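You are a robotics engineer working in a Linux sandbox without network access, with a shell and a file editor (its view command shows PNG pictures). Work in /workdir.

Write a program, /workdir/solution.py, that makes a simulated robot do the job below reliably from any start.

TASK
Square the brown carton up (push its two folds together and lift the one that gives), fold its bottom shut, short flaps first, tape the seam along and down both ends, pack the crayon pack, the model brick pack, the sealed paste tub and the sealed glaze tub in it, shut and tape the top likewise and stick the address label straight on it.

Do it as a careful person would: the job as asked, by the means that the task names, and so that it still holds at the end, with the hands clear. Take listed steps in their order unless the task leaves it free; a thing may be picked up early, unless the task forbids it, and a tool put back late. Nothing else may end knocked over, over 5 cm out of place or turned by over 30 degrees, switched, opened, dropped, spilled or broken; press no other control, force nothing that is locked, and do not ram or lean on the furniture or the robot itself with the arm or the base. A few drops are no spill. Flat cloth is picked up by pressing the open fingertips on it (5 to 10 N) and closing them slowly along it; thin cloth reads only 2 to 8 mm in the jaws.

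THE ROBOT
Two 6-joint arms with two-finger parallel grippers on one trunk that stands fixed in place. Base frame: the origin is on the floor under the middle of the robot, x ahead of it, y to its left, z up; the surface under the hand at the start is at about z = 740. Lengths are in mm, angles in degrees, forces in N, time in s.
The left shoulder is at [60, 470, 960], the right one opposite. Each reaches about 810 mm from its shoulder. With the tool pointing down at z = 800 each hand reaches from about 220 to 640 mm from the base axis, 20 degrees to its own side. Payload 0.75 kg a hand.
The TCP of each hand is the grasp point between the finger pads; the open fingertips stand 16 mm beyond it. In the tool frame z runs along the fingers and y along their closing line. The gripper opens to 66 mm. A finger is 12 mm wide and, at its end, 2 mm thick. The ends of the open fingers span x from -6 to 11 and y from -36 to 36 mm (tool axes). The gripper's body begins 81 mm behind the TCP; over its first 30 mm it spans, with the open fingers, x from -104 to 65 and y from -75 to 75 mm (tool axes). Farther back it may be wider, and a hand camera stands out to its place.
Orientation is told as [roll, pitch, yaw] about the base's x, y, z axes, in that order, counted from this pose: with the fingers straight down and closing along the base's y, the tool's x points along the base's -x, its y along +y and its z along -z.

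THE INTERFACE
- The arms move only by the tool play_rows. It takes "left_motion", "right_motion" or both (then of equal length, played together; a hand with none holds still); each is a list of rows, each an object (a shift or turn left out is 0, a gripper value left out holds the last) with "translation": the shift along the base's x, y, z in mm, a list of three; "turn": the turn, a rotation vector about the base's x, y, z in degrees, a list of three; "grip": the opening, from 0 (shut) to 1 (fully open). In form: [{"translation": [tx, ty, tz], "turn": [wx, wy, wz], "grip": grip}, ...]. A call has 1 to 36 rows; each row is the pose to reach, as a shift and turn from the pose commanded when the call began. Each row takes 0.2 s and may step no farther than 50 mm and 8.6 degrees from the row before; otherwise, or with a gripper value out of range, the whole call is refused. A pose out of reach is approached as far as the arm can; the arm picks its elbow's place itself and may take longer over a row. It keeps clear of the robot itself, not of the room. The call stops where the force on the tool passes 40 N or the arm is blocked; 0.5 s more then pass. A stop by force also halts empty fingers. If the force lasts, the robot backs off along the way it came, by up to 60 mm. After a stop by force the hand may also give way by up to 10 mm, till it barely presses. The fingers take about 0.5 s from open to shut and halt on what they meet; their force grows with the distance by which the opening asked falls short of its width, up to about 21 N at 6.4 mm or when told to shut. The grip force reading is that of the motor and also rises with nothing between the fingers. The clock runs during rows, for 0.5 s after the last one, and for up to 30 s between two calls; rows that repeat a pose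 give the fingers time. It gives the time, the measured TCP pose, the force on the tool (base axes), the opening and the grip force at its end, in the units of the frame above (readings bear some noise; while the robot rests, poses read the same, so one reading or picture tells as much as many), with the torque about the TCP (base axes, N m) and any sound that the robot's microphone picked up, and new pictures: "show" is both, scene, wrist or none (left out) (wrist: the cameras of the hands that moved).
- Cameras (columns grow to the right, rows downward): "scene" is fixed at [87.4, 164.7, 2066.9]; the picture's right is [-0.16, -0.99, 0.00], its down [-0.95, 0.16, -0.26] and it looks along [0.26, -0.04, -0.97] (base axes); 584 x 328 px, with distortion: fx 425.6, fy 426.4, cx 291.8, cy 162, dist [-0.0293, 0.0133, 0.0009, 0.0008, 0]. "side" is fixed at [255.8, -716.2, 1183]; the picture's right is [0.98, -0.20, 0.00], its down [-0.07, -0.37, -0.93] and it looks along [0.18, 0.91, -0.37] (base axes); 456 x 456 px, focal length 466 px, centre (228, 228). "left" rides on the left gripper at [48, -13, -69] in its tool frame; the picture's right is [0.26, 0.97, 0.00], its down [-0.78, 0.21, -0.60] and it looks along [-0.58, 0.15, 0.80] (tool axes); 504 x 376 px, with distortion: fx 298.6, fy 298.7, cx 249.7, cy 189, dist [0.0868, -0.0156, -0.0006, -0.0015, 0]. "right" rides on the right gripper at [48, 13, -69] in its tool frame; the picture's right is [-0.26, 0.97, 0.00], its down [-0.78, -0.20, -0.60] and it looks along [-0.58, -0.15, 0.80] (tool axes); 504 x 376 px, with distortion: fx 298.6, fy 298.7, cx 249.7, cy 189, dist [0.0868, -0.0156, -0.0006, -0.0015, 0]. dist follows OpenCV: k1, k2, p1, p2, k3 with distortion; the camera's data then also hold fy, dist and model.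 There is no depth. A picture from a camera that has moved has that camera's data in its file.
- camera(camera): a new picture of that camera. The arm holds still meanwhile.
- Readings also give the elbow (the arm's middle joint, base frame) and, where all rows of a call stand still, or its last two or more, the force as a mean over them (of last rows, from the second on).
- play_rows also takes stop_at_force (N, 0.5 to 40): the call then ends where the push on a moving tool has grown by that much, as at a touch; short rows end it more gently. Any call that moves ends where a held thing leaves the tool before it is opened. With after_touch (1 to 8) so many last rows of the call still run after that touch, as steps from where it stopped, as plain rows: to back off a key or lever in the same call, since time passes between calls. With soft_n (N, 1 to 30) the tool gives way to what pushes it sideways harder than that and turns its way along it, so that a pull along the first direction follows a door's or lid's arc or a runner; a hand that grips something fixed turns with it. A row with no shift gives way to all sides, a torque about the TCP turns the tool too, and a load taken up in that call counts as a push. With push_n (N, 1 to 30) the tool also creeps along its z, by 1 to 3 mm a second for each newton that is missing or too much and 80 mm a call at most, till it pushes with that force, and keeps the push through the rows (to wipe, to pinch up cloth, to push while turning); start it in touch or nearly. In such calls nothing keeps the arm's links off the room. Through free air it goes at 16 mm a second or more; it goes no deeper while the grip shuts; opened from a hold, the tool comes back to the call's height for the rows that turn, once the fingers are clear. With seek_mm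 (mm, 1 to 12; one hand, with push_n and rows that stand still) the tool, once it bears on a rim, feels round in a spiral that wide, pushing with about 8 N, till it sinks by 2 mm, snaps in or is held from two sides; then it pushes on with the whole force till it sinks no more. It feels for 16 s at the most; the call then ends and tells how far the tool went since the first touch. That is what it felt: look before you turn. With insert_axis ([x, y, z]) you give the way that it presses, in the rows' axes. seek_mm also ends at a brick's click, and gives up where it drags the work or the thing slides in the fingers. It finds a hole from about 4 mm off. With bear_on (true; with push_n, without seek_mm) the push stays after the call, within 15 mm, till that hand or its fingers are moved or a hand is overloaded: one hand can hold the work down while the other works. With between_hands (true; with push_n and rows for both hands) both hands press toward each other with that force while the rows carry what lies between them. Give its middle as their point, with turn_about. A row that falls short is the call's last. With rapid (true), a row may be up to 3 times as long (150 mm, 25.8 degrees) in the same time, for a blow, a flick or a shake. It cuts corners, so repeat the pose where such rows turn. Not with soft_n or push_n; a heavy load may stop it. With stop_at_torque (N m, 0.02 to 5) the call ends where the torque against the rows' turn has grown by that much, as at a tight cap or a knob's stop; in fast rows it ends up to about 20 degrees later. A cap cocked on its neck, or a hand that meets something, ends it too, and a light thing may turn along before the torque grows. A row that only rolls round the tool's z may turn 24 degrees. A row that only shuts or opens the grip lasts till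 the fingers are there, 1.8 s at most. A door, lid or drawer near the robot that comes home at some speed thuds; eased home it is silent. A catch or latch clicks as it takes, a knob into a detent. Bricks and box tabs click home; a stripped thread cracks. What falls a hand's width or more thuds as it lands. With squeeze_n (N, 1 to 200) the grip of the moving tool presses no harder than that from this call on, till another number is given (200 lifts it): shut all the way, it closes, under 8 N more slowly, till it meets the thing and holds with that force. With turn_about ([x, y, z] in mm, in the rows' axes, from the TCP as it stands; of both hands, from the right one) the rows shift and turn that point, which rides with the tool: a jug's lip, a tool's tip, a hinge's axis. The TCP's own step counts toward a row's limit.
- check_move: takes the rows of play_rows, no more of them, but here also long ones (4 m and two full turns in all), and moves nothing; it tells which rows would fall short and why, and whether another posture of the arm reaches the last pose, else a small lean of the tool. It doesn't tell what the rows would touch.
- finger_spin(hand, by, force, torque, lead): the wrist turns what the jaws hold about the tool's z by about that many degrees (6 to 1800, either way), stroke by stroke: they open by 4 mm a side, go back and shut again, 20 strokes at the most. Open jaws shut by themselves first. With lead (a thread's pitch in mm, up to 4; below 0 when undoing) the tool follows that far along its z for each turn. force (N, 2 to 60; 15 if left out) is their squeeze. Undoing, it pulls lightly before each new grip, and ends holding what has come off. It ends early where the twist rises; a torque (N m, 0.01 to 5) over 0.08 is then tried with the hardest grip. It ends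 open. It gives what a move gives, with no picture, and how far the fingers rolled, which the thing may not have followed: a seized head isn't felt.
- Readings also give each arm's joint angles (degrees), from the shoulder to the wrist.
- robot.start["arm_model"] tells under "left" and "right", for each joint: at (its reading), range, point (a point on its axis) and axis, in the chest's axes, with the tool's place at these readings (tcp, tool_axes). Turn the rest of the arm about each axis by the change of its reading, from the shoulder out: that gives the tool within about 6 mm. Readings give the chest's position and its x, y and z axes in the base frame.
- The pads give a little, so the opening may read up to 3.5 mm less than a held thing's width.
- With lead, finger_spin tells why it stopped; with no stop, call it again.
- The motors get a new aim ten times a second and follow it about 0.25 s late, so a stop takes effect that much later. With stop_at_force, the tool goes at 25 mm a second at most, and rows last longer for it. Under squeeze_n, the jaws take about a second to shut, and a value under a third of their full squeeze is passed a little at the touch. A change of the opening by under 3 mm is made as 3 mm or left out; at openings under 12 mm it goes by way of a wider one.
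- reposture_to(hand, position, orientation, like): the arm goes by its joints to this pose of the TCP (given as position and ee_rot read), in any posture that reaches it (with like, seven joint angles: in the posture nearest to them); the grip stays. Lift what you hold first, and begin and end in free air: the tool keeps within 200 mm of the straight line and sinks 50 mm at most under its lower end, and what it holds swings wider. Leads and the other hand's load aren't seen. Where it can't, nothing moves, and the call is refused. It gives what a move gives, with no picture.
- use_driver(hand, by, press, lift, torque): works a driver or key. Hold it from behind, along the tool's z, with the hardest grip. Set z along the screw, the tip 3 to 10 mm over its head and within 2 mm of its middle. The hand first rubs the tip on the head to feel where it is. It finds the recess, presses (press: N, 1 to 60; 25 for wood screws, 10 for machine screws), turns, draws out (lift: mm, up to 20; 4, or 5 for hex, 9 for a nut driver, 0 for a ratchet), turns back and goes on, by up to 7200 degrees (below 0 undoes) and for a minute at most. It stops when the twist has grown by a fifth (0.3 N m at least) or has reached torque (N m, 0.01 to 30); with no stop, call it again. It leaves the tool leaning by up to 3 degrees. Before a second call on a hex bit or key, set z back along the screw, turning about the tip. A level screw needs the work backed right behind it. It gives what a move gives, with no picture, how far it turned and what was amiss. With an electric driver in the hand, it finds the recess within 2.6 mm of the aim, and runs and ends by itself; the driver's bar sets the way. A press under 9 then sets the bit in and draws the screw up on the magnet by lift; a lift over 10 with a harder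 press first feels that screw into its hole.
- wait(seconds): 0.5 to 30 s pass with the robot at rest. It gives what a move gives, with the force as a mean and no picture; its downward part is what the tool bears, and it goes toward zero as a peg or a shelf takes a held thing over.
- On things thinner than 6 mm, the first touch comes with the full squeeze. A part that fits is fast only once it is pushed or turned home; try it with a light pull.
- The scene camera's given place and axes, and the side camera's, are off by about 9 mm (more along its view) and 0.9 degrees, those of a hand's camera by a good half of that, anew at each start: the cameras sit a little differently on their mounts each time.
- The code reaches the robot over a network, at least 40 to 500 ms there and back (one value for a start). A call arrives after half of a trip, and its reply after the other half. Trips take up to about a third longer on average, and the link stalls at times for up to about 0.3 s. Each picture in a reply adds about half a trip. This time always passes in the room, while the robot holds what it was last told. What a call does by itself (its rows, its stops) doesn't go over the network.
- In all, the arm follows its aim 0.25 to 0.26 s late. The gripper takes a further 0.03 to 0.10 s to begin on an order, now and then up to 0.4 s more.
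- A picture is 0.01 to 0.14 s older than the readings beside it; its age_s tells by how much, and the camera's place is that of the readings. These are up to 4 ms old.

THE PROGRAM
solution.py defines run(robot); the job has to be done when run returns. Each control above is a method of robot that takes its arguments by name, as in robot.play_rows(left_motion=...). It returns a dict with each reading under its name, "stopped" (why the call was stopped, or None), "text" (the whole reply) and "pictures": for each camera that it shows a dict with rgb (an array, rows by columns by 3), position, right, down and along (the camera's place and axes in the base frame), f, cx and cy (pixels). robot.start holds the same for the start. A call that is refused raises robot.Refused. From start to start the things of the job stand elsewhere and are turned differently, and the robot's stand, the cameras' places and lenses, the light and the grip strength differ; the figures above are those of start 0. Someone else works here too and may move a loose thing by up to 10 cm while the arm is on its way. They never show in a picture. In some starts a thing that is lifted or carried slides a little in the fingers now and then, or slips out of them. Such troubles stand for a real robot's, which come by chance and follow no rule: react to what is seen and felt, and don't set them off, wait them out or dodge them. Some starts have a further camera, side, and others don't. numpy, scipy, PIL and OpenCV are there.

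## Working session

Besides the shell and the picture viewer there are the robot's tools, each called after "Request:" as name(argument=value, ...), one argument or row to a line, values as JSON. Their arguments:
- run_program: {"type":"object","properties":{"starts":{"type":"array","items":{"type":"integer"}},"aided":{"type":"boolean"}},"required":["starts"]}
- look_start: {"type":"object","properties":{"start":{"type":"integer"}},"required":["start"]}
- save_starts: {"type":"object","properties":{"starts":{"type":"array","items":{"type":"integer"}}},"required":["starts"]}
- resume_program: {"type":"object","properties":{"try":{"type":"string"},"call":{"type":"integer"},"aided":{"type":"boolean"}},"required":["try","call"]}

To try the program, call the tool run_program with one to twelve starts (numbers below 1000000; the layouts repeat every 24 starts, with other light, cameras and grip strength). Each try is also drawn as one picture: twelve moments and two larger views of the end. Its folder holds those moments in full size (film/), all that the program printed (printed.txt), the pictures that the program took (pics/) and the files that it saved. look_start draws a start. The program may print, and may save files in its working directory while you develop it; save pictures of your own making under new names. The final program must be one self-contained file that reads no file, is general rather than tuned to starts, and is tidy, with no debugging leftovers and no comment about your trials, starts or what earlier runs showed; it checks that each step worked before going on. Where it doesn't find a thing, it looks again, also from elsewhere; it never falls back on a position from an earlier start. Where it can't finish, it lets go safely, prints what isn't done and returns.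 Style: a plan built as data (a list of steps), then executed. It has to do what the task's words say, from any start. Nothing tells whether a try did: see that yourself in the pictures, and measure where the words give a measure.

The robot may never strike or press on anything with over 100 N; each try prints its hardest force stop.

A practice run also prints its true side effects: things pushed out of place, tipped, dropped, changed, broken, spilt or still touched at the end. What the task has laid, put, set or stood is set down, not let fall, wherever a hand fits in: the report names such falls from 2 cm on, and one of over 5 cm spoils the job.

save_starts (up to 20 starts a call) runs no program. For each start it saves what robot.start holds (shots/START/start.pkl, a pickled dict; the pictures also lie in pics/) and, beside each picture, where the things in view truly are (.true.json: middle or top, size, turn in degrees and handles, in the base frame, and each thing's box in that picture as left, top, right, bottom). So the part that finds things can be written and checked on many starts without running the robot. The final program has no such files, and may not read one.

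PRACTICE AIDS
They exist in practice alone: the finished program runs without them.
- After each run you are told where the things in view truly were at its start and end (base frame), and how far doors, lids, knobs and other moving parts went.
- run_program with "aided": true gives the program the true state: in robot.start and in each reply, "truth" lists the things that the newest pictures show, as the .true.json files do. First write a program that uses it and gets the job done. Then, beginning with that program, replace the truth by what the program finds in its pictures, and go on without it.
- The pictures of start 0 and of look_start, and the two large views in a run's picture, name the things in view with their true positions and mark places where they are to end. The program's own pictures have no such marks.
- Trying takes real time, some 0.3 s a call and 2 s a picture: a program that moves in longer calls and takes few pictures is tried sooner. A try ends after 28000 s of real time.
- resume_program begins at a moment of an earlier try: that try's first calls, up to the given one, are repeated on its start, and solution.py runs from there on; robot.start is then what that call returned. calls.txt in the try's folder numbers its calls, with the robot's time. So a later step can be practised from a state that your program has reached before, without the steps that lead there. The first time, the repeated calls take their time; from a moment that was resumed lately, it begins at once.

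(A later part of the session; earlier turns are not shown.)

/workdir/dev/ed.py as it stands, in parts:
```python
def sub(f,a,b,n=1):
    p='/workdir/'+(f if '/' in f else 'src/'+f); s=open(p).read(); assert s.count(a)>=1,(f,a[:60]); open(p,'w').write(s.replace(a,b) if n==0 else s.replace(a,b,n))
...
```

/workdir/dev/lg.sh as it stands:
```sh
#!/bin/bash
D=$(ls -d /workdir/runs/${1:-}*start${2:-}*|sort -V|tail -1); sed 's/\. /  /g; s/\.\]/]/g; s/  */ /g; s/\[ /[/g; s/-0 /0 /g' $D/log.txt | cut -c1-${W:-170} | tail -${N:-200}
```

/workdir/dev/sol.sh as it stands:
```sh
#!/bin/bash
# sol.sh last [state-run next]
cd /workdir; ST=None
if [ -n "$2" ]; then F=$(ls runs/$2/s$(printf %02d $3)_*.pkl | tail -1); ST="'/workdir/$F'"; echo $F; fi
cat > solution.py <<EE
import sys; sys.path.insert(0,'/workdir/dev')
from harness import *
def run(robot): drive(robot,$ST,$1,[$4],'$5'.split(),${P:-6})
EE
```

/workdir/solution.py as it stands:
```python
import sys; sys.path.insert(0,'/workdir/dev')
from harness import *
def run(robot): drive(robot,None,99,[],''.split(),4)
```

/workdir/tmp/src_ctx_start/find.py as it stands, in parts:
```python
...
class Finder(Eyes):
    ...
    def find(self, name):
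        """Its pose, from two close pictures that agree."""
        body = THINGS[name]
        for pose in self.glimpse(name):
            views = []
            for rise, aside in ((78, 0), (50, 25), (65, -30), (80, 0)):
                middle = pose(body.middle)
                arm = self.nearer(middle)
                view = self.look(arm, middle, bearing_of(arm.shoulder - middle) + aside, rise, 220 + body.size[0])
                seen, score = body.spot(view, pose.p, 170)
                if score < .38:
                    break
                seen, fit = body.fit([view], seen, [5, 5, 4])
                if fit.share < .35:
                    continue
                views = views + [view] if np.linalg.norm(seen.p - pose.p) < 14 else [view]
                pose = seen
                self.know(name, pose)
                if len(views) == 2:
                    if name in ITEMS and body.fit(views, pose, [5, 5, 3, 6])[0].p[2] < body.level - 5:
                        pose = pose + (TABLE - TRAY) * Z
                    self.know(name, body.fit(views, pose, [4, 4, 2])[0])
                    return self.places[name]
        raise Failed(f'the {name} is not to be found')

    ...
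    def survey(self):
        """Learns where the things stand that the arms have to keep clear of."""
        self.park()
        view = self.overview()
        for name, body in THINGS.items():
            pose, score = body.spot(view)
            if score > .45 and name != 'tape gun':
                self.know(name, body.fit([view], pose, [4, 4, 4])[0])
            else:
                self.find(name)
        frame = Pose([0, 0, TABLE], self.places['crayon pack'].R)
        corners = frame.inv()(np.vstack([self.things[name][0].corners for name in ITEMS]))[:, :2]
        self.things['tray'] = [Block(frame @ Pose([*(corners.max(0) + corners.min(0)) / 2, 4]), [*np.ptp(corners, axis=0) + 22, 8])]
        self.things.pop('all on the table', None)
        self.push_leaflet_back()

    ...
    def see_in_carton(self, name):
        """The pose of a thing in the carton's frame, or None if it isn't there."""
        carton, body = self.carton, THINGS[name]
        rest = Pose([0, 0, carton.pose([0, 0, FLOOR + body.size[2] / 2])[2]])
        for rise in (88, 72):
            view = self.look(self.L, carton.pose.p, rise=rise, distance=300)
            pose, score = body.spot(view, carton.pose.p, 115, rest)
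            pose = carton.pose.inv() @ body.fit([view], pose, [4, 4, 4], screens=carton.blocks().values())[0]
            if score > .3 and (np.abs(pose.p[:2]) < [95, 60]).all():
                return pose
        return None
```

```bash
cd /workdir; (OMP_NUM_THREADS=1 python3 dev/dry.py 17 13 > tmp/d1.txt 2>&1 &) ; OMP_NUM_THREADS=1 python3 dev/dry.py 9 16; sleep 5; cat tmp/d1.txt; cat dev/harness.py; cat src/sight.py
```

```text
9 50s 586 [491.  -7.   2.] 2 | [492.  -8.   1.] 3 | [422. -61.] 10 | [ 412. -125.  113.] 8 | put_back:-58 r400 tilt | [355. -15.  96.] 5 | [ 418. -127.  113.] 6
16 48s 587 [482.  38.   0.] 7 | [425. -56.] 9 | [ 411. -118.  113.] 7 | put_back:-58 r400 tilt | [365.   2.  92.] 8 | [352.   9.  91.] 12 | [ 424. -113.  114.] 6
17 48s 597 [483.  -2.  -0.] 7 | [483.  -2.   0.] 7 | [422. -69.] 12 | [ 412. -127.  114.] 8 | put_back:-58 r400 tilt | [361.  12.  90.] 10 | [354.  15.  89.] 12 | pack:-14 l547 tray | [ 418. -127.  113.] 6
"""logging wrapper for production classes"""
import resource,sys,os,pickle,time,traceback; sys.path[:0]=['/workdir/src','/workdir/dev']
import viz; from viz import *
from plan import *
LOG=open('log.txt','a',buffering=1)
TRACE=[None]
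def fmt(w):
    if isinstance(w,(float,np.floating)): return '%.2f'%w if abs(w)<10 else '%.1f'%w
    return str(w)
def say(*w): print(re.sub(r'np.float64\(([^)]*)\)',r'\1',' '.join(map(fmt,w))),file=LOG)
class Counted:
    def __init__(s,robot,n=0): s.robot,s.n,s.start,s.Refused=robot,n,robot.start,robot.Refused
    def __getattr__(s,k):
        f=getattr(s.robot,k)
        def g(*a,**kw):
            try: r=f(*a,**kw)
            except s.Refused as e: say('    REFUSED',k,e); raise
            s.n+=1
            if r.get('stopped'): say('    STOP',s.n,r['stopped'][:150])
            for l in r['text'].splitlines():
                if l.startswith('heard') and not TRACE[0]: say('    ',s.n,l[:80])
                elif not re.match('left_|right_|time|chest|truth|heard|stopped|(left|right) joints allow|force stops|stops so far|picture|taken',l) and l.strip(): say('    TEXT',s.n,l[:150])
            return r
        return g
def like(t,c):
    """truth carton t, named like c"""
    best=None
    for k in(t,t.turned_over()):
        sw={'front':'back','back':'front','left':'right','right':'left'}
        for m in(k,Carton(k.pose@Pose(R=rz(180)),k.opening,{(sw[w],e):a for (w,e),a in k.flaps.items()})):
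            d=m.pose.apart(c.pose)[1]
            if best is None or d<best[0]: best=(d,m)
    return best[1]
class Dev(Job):
    def __init__(s,robot):
        s.tr={}; s.now={}; s.shots=0; s.G=None; s.tc=None; s.recent={}; super().__init__(Counted(robot))
    def play(s,tracks,*a,**k):
        g={m:m.goal for m in tracks}; super().play(tracks,*a,**k)
        for m in tracks:
            if m.pose.apart(m.target)[0]>14: say('    OFF',s.robot.n,m.name,(m.pose.p-m.target.p).round(),m.goal.round())
        with open('track.txt','a') as f:
            for m in tracks: print(s.robot.n,int(m.side),int(bool(m.holds)),*np.r_[m.goal,m.q-m.goal,m.drift,m.trim,m.sag(m.goal,m.force),m.goal-g[m],m.force].round(3),file=f)
    def note(s,*w): say('   ',*w)
    def read(s,r):
        super().read(r)
    def picture(s,c):
        r=s.robot.camera(camera=c); s.read(r) if 'left_position' in r else 0
        s.now={t['name']:t for t in r.get('truth') or []}
        for k,n in NAMES.items():
            if n in s.now and n in s.tr and k not in [a.holds for a in s.arms] and k not in s.grips and np.linalg.norm(A(s.now[n]['centre'])-s.tr[n]['centre'])>8: say('    MOVED',s.robot.n,k,s.tr[n]['centre'],s.now[n]['centre'],s.now[n]['yaw']-s.tr[n]['yaw'])
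        s.tr.update(s.now); s.recent.update(s.now); s.shots+=1; return r['pictures'][c]
    def keep(s,v,c):
        v.id='%04d%s'%(s.robot.n,c[0]); v.truth=s.now
        pickle.dump(dict(rgb=cv2.imencode('.png',v.rgb)[1],hidden=np.packbits(v.hidden),pose=v.pose,f=v.f,centre=v.centre,truth=s.now,carton=s.carton,G=s.G,places=s.places,grip=dict(s.grips),L=(s.L.pose,s.L.gap),R=(s.R.pose,s.R.gap)),open('v%s.pkl'%v.id,'wb')); return v
    def view(s,arm): return s.keep(super().view(arm),arm.name)
    def overview(s): return s.keep(super().overview(),'scene')
    def true(s,c):
        t=true_carton(s.recent,s.tc)
        if t is None or s.G is None: return None
        s.tc=t; return like(t.at(s.G@t.pose),c)
    def camera_error(s,v,sp):
        e=super().camera_error(v,sp); say('    camera',e.p,turn_of(e.R)); return e
    def calibrate(s):
        super().calibrate(); t=s.tr.get('brown carton')
        if t: t=lying(Pose([*t['centre'][:2],TABLE],rz(wrap(t['yaw']+90,180))),2); s.G=s.carton.pose@t.pose.inv(); say('    gauge',offset_of(s.carton.pose,t.pose))
        for a in s.arms: say('   ',a.name,a.error,a.mount.p)
    def carton_views(s,aside):
        s.recent={}; s.views=super().carton_views(aside); return s.views
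    def judge(s,c,fit):
        t=s.true(c); ok=super().judge(c,fit); T=lambda k:A([k.flaps[w,'top'] for w in WALLS]).round()
        say('    carton',s.views[0].id,c.pose.p.round(),'%.0f'%bearing_of(c.pose.R[:,0]),'open %.0f'%c.opening,T(c),'share %.2f/%d'%(fit.share,fit.found),'' if ok else 'BAD',*(['err',offset_of(c.pose,t.pose),'%.0f'%(c.opening-t.opening),T(t)] if t else []))
        return ok
    def thing(s,tag,n,P):
        t=s.tr.get(NAMES[n]); e=offset_of(P,s.G@true_pose(n,t))[[0,1,3,2]] if t and s.G else ''
        if t and s.G: e[3]=wrap(e[3],THINGS[n].period)
        say('   ',tag,n,s.robot.n,P.p.round(),'err',e); return P
    def find(s,n): return s.thing('find',n,super().find(n))
    def confirm(s,n,arm): return s.thing('confirm',n,super().confirm(n,arm))
    def label_slip(s,v):
        P,f=super().label_slip(v); say('    slip',v.id,f.x,'%.2f/%d'%(f.share,f.found)); return P,f
    def see_in_carton(s,n):
        P=super().see_in_carton(n); t=s.tr.get(NAMES[n]); say('    in carton',s.robot.n,P and P.p.round(),*([s.carton.pose.inv()(s.G(t['centre'])).round(),t.get('tilt')] if t and s.G else [])); return P
    def check_hold(s,a,w):
        if a.holds in ITEMS:
            s.view(a); t=s.now.get(NAMES[a.holds]); H=a.pose@s.grips[a.holds].inv()
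            say('    hold',s.robot.n,a.gap,*([H.inv()(s.G(t['centre'])).round(),t.get('tilt')] if t and s.G else []))
        super().check_hold(a,w)
    def step(s,name,*args):
        k=next((i for i in range(FIRST[s.stage],len(STEPS)) if STEPS[i]==(name,*args) and i>=s.next),None) if name not in('recover','clear_hands') else None
        if name=='recover': s.next=FIRST[s.stage]; s.skip=0
        if k is not None and k<s.skip: s.next=k+1; return
        if k is not None and k>s.last: raise KeyboardInterrupt
        u=resource.getrusage(0); say(k,name,*args,'@%d'%s.robot.n,'%dMB %ds'%(u.ru_maxrss/1024,u.ru_utime+u.ru_stime)); TRACE[:]=[k in s.trace,*s.cams]
        try: super().step(name,*args)
        except Exception as e:
            say('FAILED @%d'%s.robot.n,repr(e)[:200],*['%s:%d'%(f.name,f.lineno) for f in traceback.extract_tb(e.__traceback__)[2:]]); s.overview()
            s.fails+=1
            if s.fails>s.patience: raise KeyboardInterrupt
            raise
        if k is not None:
            s.next=k+1; r,s.robot,s.views,s.reply=s.robot,s.robot.n,None,None; pickle.dump(s,open('s%02d_%d.pkl'%(s.next,r.n),'wb')); s.robot=r
    def gun_grip(s,guess):
        g,f=super().gun_grip(guess); t=s.tr.get('red tape gun'); P=s.R.pose@g.inv()
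        say('    grip',s.robot.n,'pitch %.1f'%turn_of(g.R@(DOWN@rz(180)).T)[1],'roll %.1f'%turn_of(g.R@(DOWN@rz(180)).T)[0],g.p-GUN_GRIP.p,'share %.2f/%d'%(f.share,f.found),*(['err',(P([-141.5,50.5,0])-s.G(t['centre']))@s.carton.pose.R,(P([-235.5,33.5,0])-s.G(t['handles'][0]))@s.carton.pose.R] if t and s.G else [])); return g,f
    def perform(s,frame,moves):
        if not TRACE[0]: return super().perform(frame,moves)
        for m in moves:
            super().perform(frame,[m]); snd=s.sounds; s.recent={}; v=s.overview() if TRACE[0]!='side' else None
            for c in TRACE[1:]:
                if c=='side': cv2.imwrite('side%04d.png'%s.robot.n,s.picture('side')['rgb'][:,:,::-1])
                else: s.view(s.L if c=='left' else s.R)
            t=s.true(s.carton); F=s.carton.pose; s.sounds=snd
            hands=['%s%s%s g%.0f'%(a.name[0],str(F.inv()(a.target([2.8,0,16])).round()).replace('.',''),str(((a.pose([2.8,0,16])-a.target([2.8,0,16]))@F.R).round()).replace('.',''),a.gap) for k,a in enumerate(s.arms) if m.poses[k]]
            g=s.recent.get('red tape gun')
            if g and t and s.R.holds:
                T=(s.G.inv()@t.pose).inv(); c,h=T(g['centre']),T(g['handles'][0]); d=c-h; le=np.degrees(np.arctan2(-d[0],-d[2]))-10.25; st=np.degrees(np.arcsin(d[1]/95.5))
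                Rg=ry(le)@np.column_stack([-Z,-X,Y]); ro=c+Rg@[141.5,-50.5,0]+[0,d[1]*1.4,-TOP]; W=F.inv()@s.R.target@s.grips['tape gun'].inv(); M=F.inv()@s.R.pose@s.grips['tape gun'].inv(); lean=lambda P:np.degrees(np.arctan2(-P.R[0,0],-P.R[2,0]))
                hands=['want',(W.p-TOP*Z).round(),'%.0f'%lean(W),'read',(M.p-TOP*Z).round(),'%.0f'%lean(M),'true',ro.round(),'%.0f st%.0f g%.1f'%(le,st,s.R.gap),snd[6:]]
            say('     .',s.robot.n,*hands,*(['c',F.inv()(t.pose.p).round(),turn_of(F.R.T@t.pose.R).round(),'%.0f'%t.opening,A([t.flaps[w,'top'] for w in WALLS]).round()] if t else []))
STEPS=[st for g in PLAN for st in g.steps]
FIRST=list(np.cumsum([0]+[len(g.steps) for g in PLAN]))
import plan as _plan
_ach=_plan.achieve
def achieve(job,stage):
    job.stage=next(i for i,g in enumerate(PLAN) if g is stage); job.next=FIRST[job.stage]; return _ach(job,stage)
_plan.achieve=achieve
def drive(robot,state=None,last=99,trace=(),cams=(),patience=6):
    if state:
        b=pickle.load(open(state,'rb')); n=b.robot; b.robot=Counted(robot,n); b.read(robot.start); [b.know(k,P) for k,P in list(b.places.items()) if k in b.things]; b.room={**ROOM,'leaflet':b.room['leaflet']}; d=Dev(robot); b.__dict__={**d.__dict__,**b.__dict__}; [setattr(a,'__dict__',{**e.__dict__,**a.__dict__}) for a,e in zip(b.arms,d.arms)]
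    else: b=Dev(robot); b.next=b.stage=0
    b.stage=max(i for i,f in enumerate(FIRST) if f<=b.next)
    b.skip,b.next,b.last,b.trace,b.cams,b.fails,b.patience=b.next,FIRST[b.stage],last,trace,cams,0,patience
    try: carry_out(b,PLAN[b.stage:])
    except KeyboardInterrupt: pass
    return b
from carton import *

# ---------------------------------------------------------------- pictures, and shapes fitted to their edges

# Ranges of hue, saturation and brightness, and the mix of red, green and blue that falls where the tint ends.
TINTS = {'card': ((15, 42), (.27, 1), (30, 255), (1.1, -.5, -.6)),
         'orange': ((18, 39), (.7, 1), (60, 255), (1, 0, -1)),
         'red': ((-15, 14), (.55, 1), (45, 255), (1, -1.3, .3)),
         'yellow': ((38, 56), (.6, 1), (70, 255), (0, 1, -1)),
         'blue': ((200, 232), (.55, 1), (45, 255), (-1, 0, 1)),
         'green': ((80, 130), (.42, 1), (35, 255), (-.8, 1.2, -.4)),
         'white': ((-30, 330), (0, .2), (150, 255), (0, .3, .4)),
         'black': ((-30, 330), (0, 1), (0, 62), (-.3, -.4, -.3))}
SLACK, SLOPES = A([2.5, .08, 14]), 16


class View:
    """A picture freed of its lens's distortion; pose holds the camera's right, down and along."""

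    def __init__(self, picture, pose):
        self.pose = pose
        self.f, self.centre = A([picture['f'], picture.get('fy', picture['f'])]), A([picture['cx'], picture['cy']])
        K = A([[self.f[0], 0, self.centre[0]], [0, self.f[1], self.centre[1]], [0, 0, 1]])
        self.size = A(picture['rgb'].shape[1::-1])
        maps = cv2.initUndistortRectifyMap(K, A(picture.get('dist', np.zeros(5)), float), None, K, tuple(self.size), cv2.CV_32FC1)
        self.rgb = cv2.remap(np.ascontiguousarray(picture['rgb']), *maps, cv2.INTER_CUBIC, borderMode=cv2.BORDER_REPLICATE)
        self.hsv = cv2.cvtColor(cv2.GaussianBlur(self.rgb.astype(np.float32), (0, 0), .8), cv2.COLOR_RGB2HSV)
        self.hidden = np.any([(m < 9) | (m > n - 4) for m, n in zip(maps, self.size)], 0).astype(np.uint8)

    def project(self, points):
        seen = (points - self.pose.p) @ self.pose.R
        return seen[..., :2] / np.maximum(seen[..., 2:], 5) * self.f + self.centre

    def depth(self, points):
        return (points - self.pose.p) @ self.pose.R[:, 2]

    def on_level(self, pixels, z):
        rays = np.insert((pixels - self.centre) / self.f, 2, 1, axis=-1) @ self.pose.R.T
        return self.pose.p + rays * ((z - self.pose.p[2]) / np.minimum(rays[..., 2:], -1e-3))

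    def sample(self, image, pixels):
        at = np.clip(np.rint(pixels), 0, self.size - 1).astype(int)
        return image[at[..., 1], at[..., 0]]

    def shows(self, points):
        pixels = self.project(points)
        inside = ((pixels > 3) & (pixels < self.size - 4)).all(-1)
        return inside & (self.depth(points) > 20) & (self.sample(self.hidden, pixels) == 0)

    def hide_hull(self, points):
        hull = cv2.convexHull(np.clip(self.project(points), -4000, 4000).astype(np.int32))
        cv2.fillConvexPoly(self.hidden, hull, 1)
        cv2.polylines(self.hidden, [hull], True, 1, 7)

    def hide_balls(self, middles, radii):
        for (u, v), depth, radius in zip(self.project(middles), self.depth(middles), radii):
            if depth > radius + 20:
                cv2.circle(self.hidden, (int(u), int(v)), int(radius * self.f[0] / depth + 3), 1, -1)

    def tinted(self, tint, slack=0):
        """Which pixels have the tint; slack widens its ranges, for a colour cast or a shadow."""
        shades = (self.hsv[..., 0] + 30) % 360 - 30, self.hsv[..., 1], self.hsv[..., 2]
        return np.all([(low - more <= s) & (s <= high + more + 1e-3) for s, (low, high), more in zip(shades, TINTS[tint], slack * SLACK)], 0)

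    @lru_cache(8)
    def edges(self, tint):
        return Edges(self, tint)


class Edges:
    """The points where a tint ends, with a table of the nearest one for each pixel and direction."""

    def __init__(self, view, tint):
        self.view = view
        signal = cv2.GaussianBlur(view.rgb.astype(np.float32) @ A(TINTS[tint][3], np.float32), (0, 0), 1)
        gx, gy = (cv2.Scharr(signal, -1, *d) / -32 for d in ((1, 0), (0, 1)))
        power, slope = np.hypot(gx, gy), np.arctan2(gy, gx)
        u, v = np.meshgrid(*(np.arange(n, dtype=np.float32) for n in view.size))
        back, ahead = (cv2.remap(power, u + k * np.cos(slope), v + k * np.sin(slope), cv2.INTER_LINEAR) for k in (-1, 1))
        floor = np.maximum(max(1.4, 3.2 * np.median(power)), .25 * cv2.dilate(power, np.ones((7, 7))))
        near_tint = cv2.dilate(view.tinted(tint, 0 if tint in ('card', 'orange') else 1.5).astype(np.uint8), np.ones((7, 7))) > 0
        keep = (power > back) & (power >= ahead) & (power > floor) & near_tint & (view.hidden == 0)
        _, chains, sizes, _ = cv2.connectedComponentsWithStats(keep.astype(np.uint8))
        keep &= sizes[chains, 4] >= 7
        keep[0, 0] = True
        shift = np.clip(.5 * (back - ahead)[keep] / np.minimum((back + ahead - 2 * power)[keep], -1e-6), -.7, .7)
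        self.points = np.column_stack([u[keep] + shift * np.cos(slope[keep]), v[keep] + shift * np.sin(slope[keep])])
        self.points[0] = -1000
        self.nearest = np.zeros((SLOPES, *keep.shape), np.uint16)
        for k in range(SLOPES):
            chosen = np.abs(wrap(np.degrees(slope[keep]) - k * 360 / SLOPES)) < 25
            chosen[0] = True
            free = np.ones(keep.shape, np.uint8)
            free[keep] = ~chosen
            labels = cv2.distanceTransformWithLabels(free, cv2.DIST_L2, 5, labelType=cv2.DIST_LABEL_PIXEL)[1]
            self.nearest[k] = np.flatnonzero(chosen)[labels - 1]

    def misses(self, pixels, normals):
        """For points of a line: how far the nearest like edge lies across it, and how far in all."""
        k = np.rint(np.arctan2(normals[..., 1], normals[..., 0]) / 2 / np.pi * SLOPES).astype(int) % SLOPES
        at = np.clip(np.rint(pixels), 0, self.view.size - 1).astype(int)
        off = self.points[self.nearest[k, at[..., 1], at[..., 0]]] - pixels
        across = (off * normals).sum(-1)
        along = np.abs(off[..., 0] * normals[..., 1] - off[..., 1] * normals[..., 0])
        return across, np.hypot(across, np.maximum(along - 1.5, 0))


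def unscreened(eye, points, blocks):
    """Which points no block hides from the eye."""
    if not blocks:
        return np.ones(len(points), bool)
    middles, turns = A([b.pose.p for b in blocks]), A([b.pose.R for b in blocks])
    halves = A([b.size / 2 - .25 for b in blocks])[:, None]
    start, way = (eye - middles[:, None]) @ turns, (points - eye) @ turns + 1e-9
    first, second = (-halves - start) / way, (halves - start) / way
    enter, leave = np.minimum(first, second).max(2), np.maximum(first, second).min(2)
    return ~((enter < leave) & (enter < 1) & (leave > 0)).any(0)


def dots_on(view, lines, blocks, spacing=4, chosen=True):
    """Dots along those parts of the lines that show: line numbers, shares of the line, and the way outward in the picture."""
    ends = view.project(lines)
    run = ends[:, 1] - ends[:, 0]
    length = np.linalg.norm(run, axis=1)
    normal = np.cross(lines[:, 1] - lines[:, 0], lines[:, 2] - lines[:, 0])
    facing = (normal * (view.pose.p - lines[:, 0])).sum(1) > 0
    counts = np.where(chosen & facing & (view.depth(lines) > 20).all(1) & (length > 1), np.minimum(length / spacing + np.arange(len(lines)) * .618 % 1, 150), 0).astype(int)
    number = np.repeat(np.arange(len(lines)), counts)
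    share = (np.arange(len(number)) - np.repeat(np.cumsum(counts) - counts, counts) + .5) / counts[number]
    points = spots(lines, number, share)
    keep = view.shows(points)
    keep[keep] = unscreened(view.pose.p, points[keep], blocks)
    number = number[keep]
    return number, share[keep], run[number, ::-1] * [-1, 1] / length[number, None]


def spots(lines, number, share):
    return lines[..., number, 0, :] * (1 - share[:, None]) + lines[..., number, 1, :] * share[:, None]


def closeness(distance, blur):
    return np.exp(-.5 * np.minimum(distance / blur, 8) ** 2)


def support(sights, lines, blocks, blur=1.5):
    """How many dots of the lines lie on edges, and how many show at all."""
    found = shown = 0
    for edges, chosen in sights:
        number, share, normals = dots_on(edges.view, lines, blocks, chosen=chosen)
        found += closeness(edges.misses(edges.view.project(spots(lines, number, share)), normals)[1], blur).sum()
        shown += len(number)
    return found, shown


class Fit:
    """Finds the x, expected within spread of 0, at which the lines of shape(x) lie on the pictures' edges.

    Each sight pairs a picture's edges with a choice of the lines that belong on them."""

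    def __init__(self, sights, shape, spread, search=True, start=None):
        self.sights, self.shape, self.spread = sights, shape, A(spread, float)
        self.x = np.zeros(len(spread)) if start is None else A(start, float)
        self.sureness = np.zeros((len(spread),) * 2)
        if search:
            self.search(self.spread)
            self.search(self.spread / 4)
        for blurs in ((3, 2, 1.5, 1), (1.5, 1, 1, .8)):
            self.linearise(3)
            self.x = self.x + self.descend(np.zeros((1, len(self.x))), blurs)[0]
        self.found, self.shown = support(sights, *shape(self.x))
        self.share = self.found / max(self.shown, 1)

    def linearise(self, spacing):
        lines, blocks = self.shape(self.x)
        rates = A([self.shape(self.x + step * .05)[0] - lines for step in np.eye(len(self.x))]) / .05
        self.parts = []
        for edges, chosen in self.sights:
            number, share, normals = dots_on(edges.view, lines, blocks, spacing, chosen)
            points, rate = spots(lines, number, share), spots(rates, number, share)
            pull = ((edges.view.project(points + rate * .05) - edges.view.project(points)) * normals).sum(-1) / .05
            self.parts.append((edges, points, rate, normals, pull))
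        self.pull = np.hstack([part[-1] for part in self.parts])

    def misses(self, steps):
        pairs = [edges.misses(edges.view.project(points + np.tensordot(steps, rate, 1)), normals) for edges, points, rate, normals, _ in self.parts]
        return [np.hstack(column) for column in zip(*pairs)]

    def worth(self, steps, blur):
        return closeness(self.misses(steps)[1], blur).sum(1) - .5 * (((self.x + steps) / self.spread) ** 2).sum(1)

    def descend(self, steps, blurs):
        for blur in blurs:
            across, distance = self.misses(steps)
            weighed = (1 + (distance / blur / 1.6) ** 2)[:, None] ** -2 * self.pull / blur ** 2
            self.sureness = weighed[0] @ self.pull.T
            slope = (weighed @ across[..., None])[..., 0] - (self.x + steps) / self.spread ** 2
            steps = steps + np.linalg.solve(weighed @ self.pull.T + np.diag(self.spread ** -2), slope[..., None])[..., 0]
        return steps

    def search(self, spread):
        self.linearise(8)
        if not self.pull.size:
            return
        blur = np.clip(np.sqrt(((self.pull * spread[:, None]) ** 2).sum(0).mean()) / 3, 2.5, 9)
        steps = np.random.default_rng(1).normal(size=(1500, len(spread))) * spread * np.linspace(0, 1.5, 1500)[:, None] ** .4
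        worth = np.concatenate([self.worth(part, blur) for part in np.split(steps, 5)])
        steps = self.descend(steps[np.r_[0, np.argsort(-worth)[:40]]], np.geomspace(blur, 1.2, 9))
        self.x = self.x + steps[self.worth(steps, 1.5).argmax()]


def nudged(pose, x):
    """The pose shifted along x and y, turned about the vertical, raised, and tipped about x and y."""
    x = np.r_[x, np.zeros(6 - len(x))]
    return Pose(pose.p + x[[0, 1, 3]], turn([x[4], x[5], 0]) @ rz(x[2]) @ pose.R)


def ring(radius, z, middle=(0, 0), count=32):
    return A([radius * rz(a)[:, 0] for a in np.arange(count) * 360 / count]) + [*middle, z]


def outline(view, points):
    """The lines round a convex body as this view sees it."""
    hull = cv2.convexHull(view.project(points).astype(np.float32), clockwise=True, returnPoints=False)[:, 0]
    return border(points[hull])


FINGER_CUTS = ((16, -2.1, 7.7, .3, 2.8), (-20, -14.4, 15.3, 3.5, 17.5), (-60, -24, 24, 3, 33))


def finger_corners(gap, side, cuts=FINGER_CUTS):
    return A([(x, side * (gap / 2 + y), z) for z, *ends in cuts for x in ends[:2] for y in ends[2:]])


def find_mount(picture, mount, gap):
    """Where the camera sits on its hand, from the outlines of the open fingers."""
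    view = View(picture, mount)
    for spread in (5, 1.5):
        lines = np.vstack([outline(view, finger_corners(gap, side, FINGER_CUTS[:2])) for side in (-1, 1)])
        lines = lines[lines[:, :2, 2].max(1) > 0]
        fit = Fit([(view.edges('black'), True)], lambda x: (lines - x, []), [spread] * 3)
        view.pose = view.pose + fit.x
    return view.pose, fit.share
```

```bash
cd /workdir; cat tmp/d1.txt | tail -1; cat dev/ed.py | head -20; python3 - <<'E'
import sys; sys.path.insert(0,'/workdir/dev')
from ed import *
sub('find.py','if score < .38:','if score < .45:')
sub('find.py',"if score > .45 and name != 'tape gun':","if score > .56 and name != 'tape gun':")
sub('find.py',"if score > .3 and (np.abs","if score > .35 and (np.abs")
E
P=2 dev/sol.sh 21 118_start281 18
```

```text
13 56s 594 [483. -23.  -0.] 7 | [483. -23.   0.] 7 | [426. -52.] 8 | [ 414. -120.  113.] 7 | put_back:-58 r400 tilt | [351.   2.  93.] 9 | [ 418. -129.  112.] 6 | peel_label:1 l587 bench
def sub(f,a,b,n=1):
    p='/workdir/'+(f if '/' in f else 'src/'+f); s=open(p).read(); assert s.count(a)>=1,(f,a[:60]); open(p,'w').write(s.replace(a,b) if n==0 else s.replace(a,b,n))
def cut(f,a,b,new):
    """replace from the start of a up to (not including) b; b None = end"""
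    p='/workdir/'+(f if '/' in f else 'src/'+f); s=open(p).read(); i=s.index(a); j=len(s) if b is None else s.index(b,i); open(p,'w').write(s[:i]+new+s[j:])
runs/118_start281/s18_569.pkl
```

Request:
resume_program(
  try="118_start281",
  call=569,
  aided=true,
)

```text
start 281: the program ran to its end; ended at 1498 s after 199 calls; force stops 0; side effects: none; picture: runs/119_start281/film.png
truly, at the start (base frame, mm): brown carton middle [395.0, -10.0, 742.0], turned -90.0 degrees; crayon pack middle [441.0, 266.0, 758.0], turned 89.0 degrees; brown carton inside top [350.0, -10.0, 818.0], turned -90.0 degrees; model brick pack middle [353.0, 358.0, 765.0], turned 89.0 degrees; sealed paste tub middle [351.0, 248.0, 768.0], turned 89.0 degrees; sealed glaze tub middle [443.0, 374.0, 767.0], turned 89.0 degrees; address label middle [529.0, 245.0, 815.0], turned -90.0 degrees; brown carton front bottom flap middle [306.0, -10.0, 742.0], turned to 0.0 degrees (shut 90.0, open 0.0); brown carton left bottom flap middle [310.0, 25.0, 748.0], turned to 0.0 degrees (shut 90.0, open 0.0); brown carton back bottom flap middle [306.0, -160.0, 751.0], turned to 0.0 degrees (shut 90.0, open 0.0); brown carton left wall middle [395.0, 25.0, 748.0], turned to 2.0 degrees (shut 90.0, open 0.0); brown carton right bottom flap middle [310.0, -195.0, 744.0], turned to -0.0 degrees (shut 90.0, open 0.0); brown carton back wall middle [395.0, -160.0, 751.0], turned to 178.0 degrees (shut 90.0, open 0.0); order parts board middle [397.0, 307.0, 744.0], turned 89.0 degrees; brown carton right wall middle [395.0, -195.0, 744.0], turned to 2.0 degrees (shut 90.0, open 0.0); brown carton left top flap middle [480.0, 25.0, 748.0], turned to 0.0 degrees (shut 90.0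, open 0.0)
truly, at the end (base frame, mm): brown carton middle [432.0, -1.0, 792.0], turned -85.0 degrees; crayon pack middle [344.0, 43.0, 757.0], turned -85.0 degrees; brown carton inside top [355.0, -8.0, 748.0], turned -85.0 degrees; model brick pack middle [390.0, -29.0, 763.0], turned -175.0 degrees; sealed paste tub middle [313.0, -38.0, 766.0], turned -55.0 degrees; sealed glaze tub middle [400.0, 25.0, 765.0], turned 125.0 degrees; address label middle [529.0, 245.0, 815.0], turned -90.0 degrees; brown carton left top flap middle [346.0, 100.0, 877.0], turned to 1.3 degrees (shut 90.0, open 0.0); brown carton back top flap middle [245.0, -23.0, 858.0], turned to -66.2 degrees (shut 90.0, open 0.0); brown carton right top flap middle [366.0, -121.0, 877.0], turned to 1.3 degrees (shut 90.0, open 0.0); brown carton front top flap middle [466.0, 2.0, 859.0], turned to -65.2 degrees (shut 90.0, open 0.0); brown carton back wall middle [279.0, -20.0, 792.0], turned to 92.2 degrees (shut 90.0, open 0.0); brown carton left wall middle [345.0, 101.0, 792.0], turned to 87.8 degrees (shut 90.0, open 0.0); brown carton right wall middle [366.0, -122.0, 792.0], turned to 87.8 degrees (shut 90.0, open 0.0); brown carton left bottom flap middle [350.0, 63.0, 745.0], turned to 89.7 degrees (shut 90.0, open 0.0); brown carton back bottom flap middle [317.0, -16.0, 742.0], turned to 90.0 degrees (shut 90.0, open 0.0)
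truly, parts that move: brown carton front bottom flap turns from 90 (shut) to 0 (open) degrees: 0 at the start, -1 to 90.4 on the way, 90.1 at the end; brown carton left bottom flap turns from 90 (shut) to 0 (open) degrees: 0 at the start, 0 to 154.2 on the way, 89.7 at the end; brown carton back bottom flap turns from 90 (shut) to 0 (open) degrees: 0 at the start, -2.7 to 90.4 on the way, 90 at the end; brown carton left wall turns from 90 (shut) to 0 (open) degrees: 2 at the start, 2 to 135 on the way, 87.8 at the end; brown carton right bottom flap turns from 90 (shut) to 0 (open) degrees: -0 at the start, -0 to 164.4 on the way, 89.7 at the end; brown carton back wall turns from 90 (shut) to 0 (open) degrees: 178 at the start, 45 to 178 on the way, 92.2 at the end; brown carton right wall turns from 90 (shut) to 0 (open) degrees: 2 at the start, 2 to 135 on the way, 87.8 at the end; brown carton left top flap turns from 90 (shut) to 0 (open) degrees: 0 at the start, 0 to 7.3 on the way, 1.3 at the end
```

```bash
cd /workdir; cat runs/119_start281/log.txt | cut -c1-200; P=2 dev/sol.sh 21 118_start277 19
```

```text
18 pack crayon pack @569 100MB 0s
    find crayon pack 575 [440. 274. 758.] err [ 1.8 -0.2  0.   0. ]
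    packing -17.2 4.48 [  0. -24.   0.] [-26.9   0.   26.6] lean 9.00
    confirm crayon pack 582 [440. 275. 758.] err [2.2 0.7 0.  0.6]
    hold 588 45.5 [ 1. -3.  2.] 0
    find crayon pack 598 [411. 277. 758.] err [ 2.4  0.1  0.  -0.3]
    packing 2.58 5.88 [0. 0. 0.] [29.8  0.  26. ] lean 0.00
    confirm crayon pack 604 [411. 274. 758.] err [ 2.6 -2.9  0.   0.6]
    hold 610 44.2 [ 3.  3. -1.] 0
    hold 612 44.2 [3. 3. 0.] 0
    hold 620 44.2 [ 1. -2. -3.] 3
    carton 0630l [356.  -3. 792.] 96 open 88 [  1.   2. -67. -66.] share 0.63/627  err [-0.6  0.8 -0.1 -0.  -0.1 -0. ] 0 [  1.   1. -66. -65.]
    in carton 637 [ 52.   4. -36.] [ 53.   6. -35.] 0
19 pack model brick pack @637 198MB 7s
    find model brick pack 643 [350. 365. 765.] err [ 2.6 -0.2  0.  -0. ]
    packing 7.74 12.0 [0. 9. 0.] [ 3.7  0.  35.5] lean 0.00
    confirm model brick pack 649 [350. 364. 765.] err [ 2.2 -1.6  0.  -0.4]
    hold 655 45.3 [2. 3. 0.] 0
    hold 657 45.3 [2. 3. 1.] 0
    hold 663 45.3 [ 1. -1. -5.] 4
    carton 0674l [356.  -3. 792.] 96 open 88 [  1.   2. -67. -66.] share 0.61/605  err [-0.6  0.8 -0.   0.1 -0.  -0.1] 0 [  1.   1. -66. -65.]
    in carton 681 [-22. -34. -29.] [-23. -33. -29.] 6
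20 pack paste tub @681 205MB 12s
    find paste tub 687 [350. 255. 768.] err [ 1.5  0.4  0.  -0.4]
    packing 13.7 12.0 [  0. -24.   0.] [ 0.1  0.  42.6] lean 0.00
    confirm paste tub 692 [348. 254. 768.] err [ 0.  -0.2  0.  -0.3]
    hold 698 50.6 [-0.  1. -1.] 0
    hold 700 50.6 [-1. -0. -0.] 0
    hold 706 50.6 [ 3. -1. -1.] 0
    carton 0717l [356.  -3. 792.] 96 open 88 [  1.   2. -67. -66.] share 0.60/601  err [-0.2  1.  -0.   0.1 -0.  -0.1] 0 [  1.   1. -66. -65.]
    in carton 724 [-23.  43. -26.] [-25.  45. -26.] 6
21 pack glaze tub @724 207MB 15s
    find glaze tub 730 [440. 382. 767.] err [ 2.3 -0.6  0.   0.1]
    packing 10.3 12.0 [  0. -24.   0.] [ 0.1  0.  41.6] lean 0.00
    confirm glaze tub 736 [436. 381. 767.] err [-1.7 -1.6  0.   0.4]
    hold 742 39.8 [ 2.  1. -1.] 0
    hold 744 39.8 [ 1.  2. -1.] 0
    hold 749 39.8 [ 3.  2. -2.] 1
    carton 0761l [356.  -3. 792.] 96 open 88 [  1.   2. -67. -66.] share 0.58/580  err [-0.3  0.9  0.1  0.1 -0.1 -0.1] 0 [  1.   1. -66. -65.]
    in carton 768 [ 26. -49. -27.] [ 30. -48. -27.] 9
runs/118_start277/s19_670.pkl
```

```bash
cd /workdir; P=3 dev/sol.sh 99 118_start277 19
```

```text
runs/118_start277/s19_670.pkl
```

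Request:
resume_program(
  try="118_start277",
  call=670,
  aided=true,
)

```text
start 277: the program ran to its end; ended at 2679 s after 537 calls; force stops 0; side effects: none; picture: runs/120_start277/film.png
truly, at the start (base frame, mm): crayon pack middle [298.0, 272.0, 758.0], turned -89.0 degrees; brown carton inside top [304.0, -44.0, 818.0], turned -65.0 degrees; model brick pack middle [389.0, 183.0, 765.0], turned -89.0 degrees; sealed paste tub middle [388.0, 293.0, 768.0], turned -89.0 degrees; sealed glaze tub middle [300.0, 164.0, 767.0], turned -89.0 degrees; address label middle [494.0, 231.0, 815.0], turned -96.0 degrees; brown carton left bottom flap middle [253.0, -29.0, 748.0], turned to 0.0 degrees (shut 90.0, open 0.0); brown carton front bottom flap middle [264.0, -62.0, 742.0], turned to 0.0 degrees (shut 90.0, open 0.0); brown carton left wall middle [330.0, 7.0, 748.0], turned to 2.0 degrees (shut 90.0, open 0.0); brown carton back bottom flap middle [327.0, -198.0, 751.0], turned to 0.0 degrees (shut 90.0, open 0.0); brown carton back wall middle [408.0, -161.0, 751.0], turned to 178.0 degrees (shut 90.0, open 0.0); brown carton left top flap middle [407.0, 42.0, 748.0], turned to 0.0 degrees (shut 90.0, open 0.0); brown carton front top flap middle [426.0, 12.0, 742.0], turned to 0.0 degrees (shut 90.0, open 0.0); brown carton right bottom flap middle [345.0, -229.0, 744.0], turned to -0.0 degrees (shut 90.0, open 0.0); brown carton right wall middle [422.0, -193.0, 744.0], turned to 2.0 degrees (shut 90.0, open 0.0); brown carton back top flap middle [488.0, -124.0, 751.0], turned to 0.0 degrees (shut 90.0, open 0.0)
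truly, at the end (base frame, mm): brown carton middle [487.0, -95.0, 792.0], turned -67.0 degrees; crayon pack middle [390.0, -79.0, 757.0], turned 113.0 degrees; brown carton inside top [416.0, -125.0, 748.0], turned -67.0 degrees; model brick pack middle [455.0, -136.0, 763.0], turned 25.0 degrees; sealed paste tub middle [383.0, -166.0, 766.0], turned 126.0 degrees; sealed glaze tub middle [453.0, -83.0, 765.0], turned -7.0 degrees; address label middle [383.0, -143.0, 845.0], turned -158.0 degrees; red tape gun middle [457.0, -414.0, 769.0], turned 1.0 degrees; brown carton right top flap middle [444.0, -196.0, 835.0], turned to 97.0 degrees (shut 90.0, open 0.0); brown carton back top flap middle [383.0, -145.0, 843.0], turned to 90.1 degrees (shut 90.0, open 0.0); brown carton right wall middle [460.0, -231.0, 792.0], turned to 87.6 degrees (shut 90.0, open 0.0); order parts board middle [344.0, 232.0, 744.0], turned -89.0 degrees; brown carton back wall middle [348.0, -160.0, 792.0], turned to 92.4 degrees (shut 90.0, open 0.0); folded t-shirt middle [420.0, -663.0, 771.0], turned -89.0 degrees; folded t-shirt middle [429.0, -658.0, 750.0], turned -91.0 degrees; label feeder middle [520.0, 228.0, 777.0], turned -96.0 degrees
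truly, parts that move: brown carton left bottom flap turns from 90 (shut) to 0 (open) degrees: 0 at the start, 0 to 153.2 on the way, 89.7 at the end; brown carton front bottom flap turns from 90 (shut) to 0 (open) degrees: 0 at the start, -0.4 to 90.4 on the way, 90 at the end; brown carton left wall turns from 90 (shut) to 0 (open) degrees: 2 at the start, 2 to 135 on the way, 87.6 at the end; brown carton back bottom flap turns from 90 (shut) to 0 (open) degrees: 0 at the start, -3.3 to 90.5 on the way, 90 at the end; brown carton back wall turns from 90 (shut) to 0 (open) degrees: 178 at the start, 45 to 178 on the way, 92.4 at the end; brown carton left top flap turns from 90 (shut) to 0 (open) degrees: 0 at the start, 0 to 156.7 on the way, 94.4 at the end; brown carton front top flap turns from 90 (shut) to 0 (open) degrees: 0 at the start, -114.7 to 90.5 on the way, 90.3 at the end; brown carton right bottom flap turns from 90 (shut) to 0 (open) degrees: -0 at the start, -0 to 159.9 on the way, 89.7 at the end
The carton is packed, taped and labelled.
```

```bash
cd /workdir; cat dev/sum.sh; dev/sum.sh 120 " label \[| tape \[|slip|find"
```

```text
#!/bin/bash
# sum.sh run [pattern]: the noteworthy lines of each start
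for D in $(ls -d /workdir/runs/$1*start*); do s=${D##*start}; echo "== $s"
W=${W:-170} N=9999 /workdir/dev/lg.sh $1 $s | awk '/^[0-9]+ [a-z_]+ /{k=$1} {print k":"$0}' | grep -vE "STOP.*left the tool" | grep -E "FAILED|leant|STOP|BAD|MOVED|REFUSED${2:+|$2}" | sed 's/: */:/; s/Failed(//; s/ err \[/ e[/'; done
== 277
19:find model brick pack 676 [388 184 765] e[-0.7 -0.6 0 0.2]
20:find paste tub 719 [386 293 768] e[-1.8 -0.8 0 0.4]
21:find glaze tub 763 [298 164 767] e[-1.2 -0.9 0 -0.4]
28:find tape gun 1025 [602 -452 769] e[2.8 1.7 0 0.2]
31:tape [0.9, 0.76, 0.75, 0.75, 0.94, 0.84, 0.82, 0.91, 0.85, 0.72, 0.71, 0.66, 0.71, 0.75, 0.98, 0.96, 0.98, 1.23, 1.24, 1.23]
33:find label 1130 [493 232 815] e[-1 -0.4 0 0.6]
34:slip 1155r [-0.7 -1.1 -0.3 -9.1] 0.99/86
35:label [-0.6 37.6 52.3] -0.11 0.99
```

View /workdir/runs/120_start277/film.png

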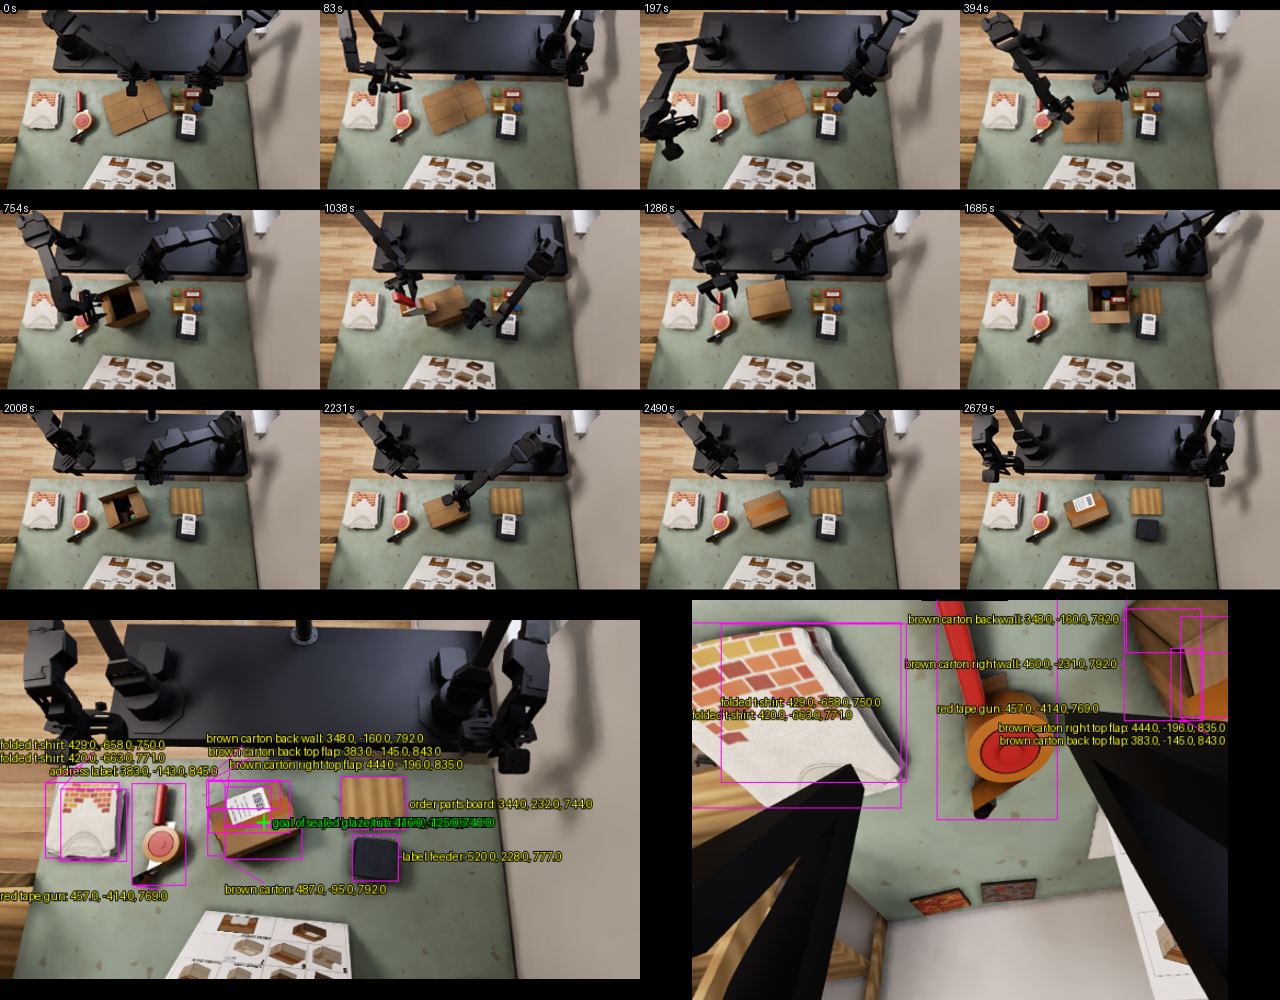

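```bash
cd /workdir; P=4 dev/sol.sh 99
```

```text
(no output)
```

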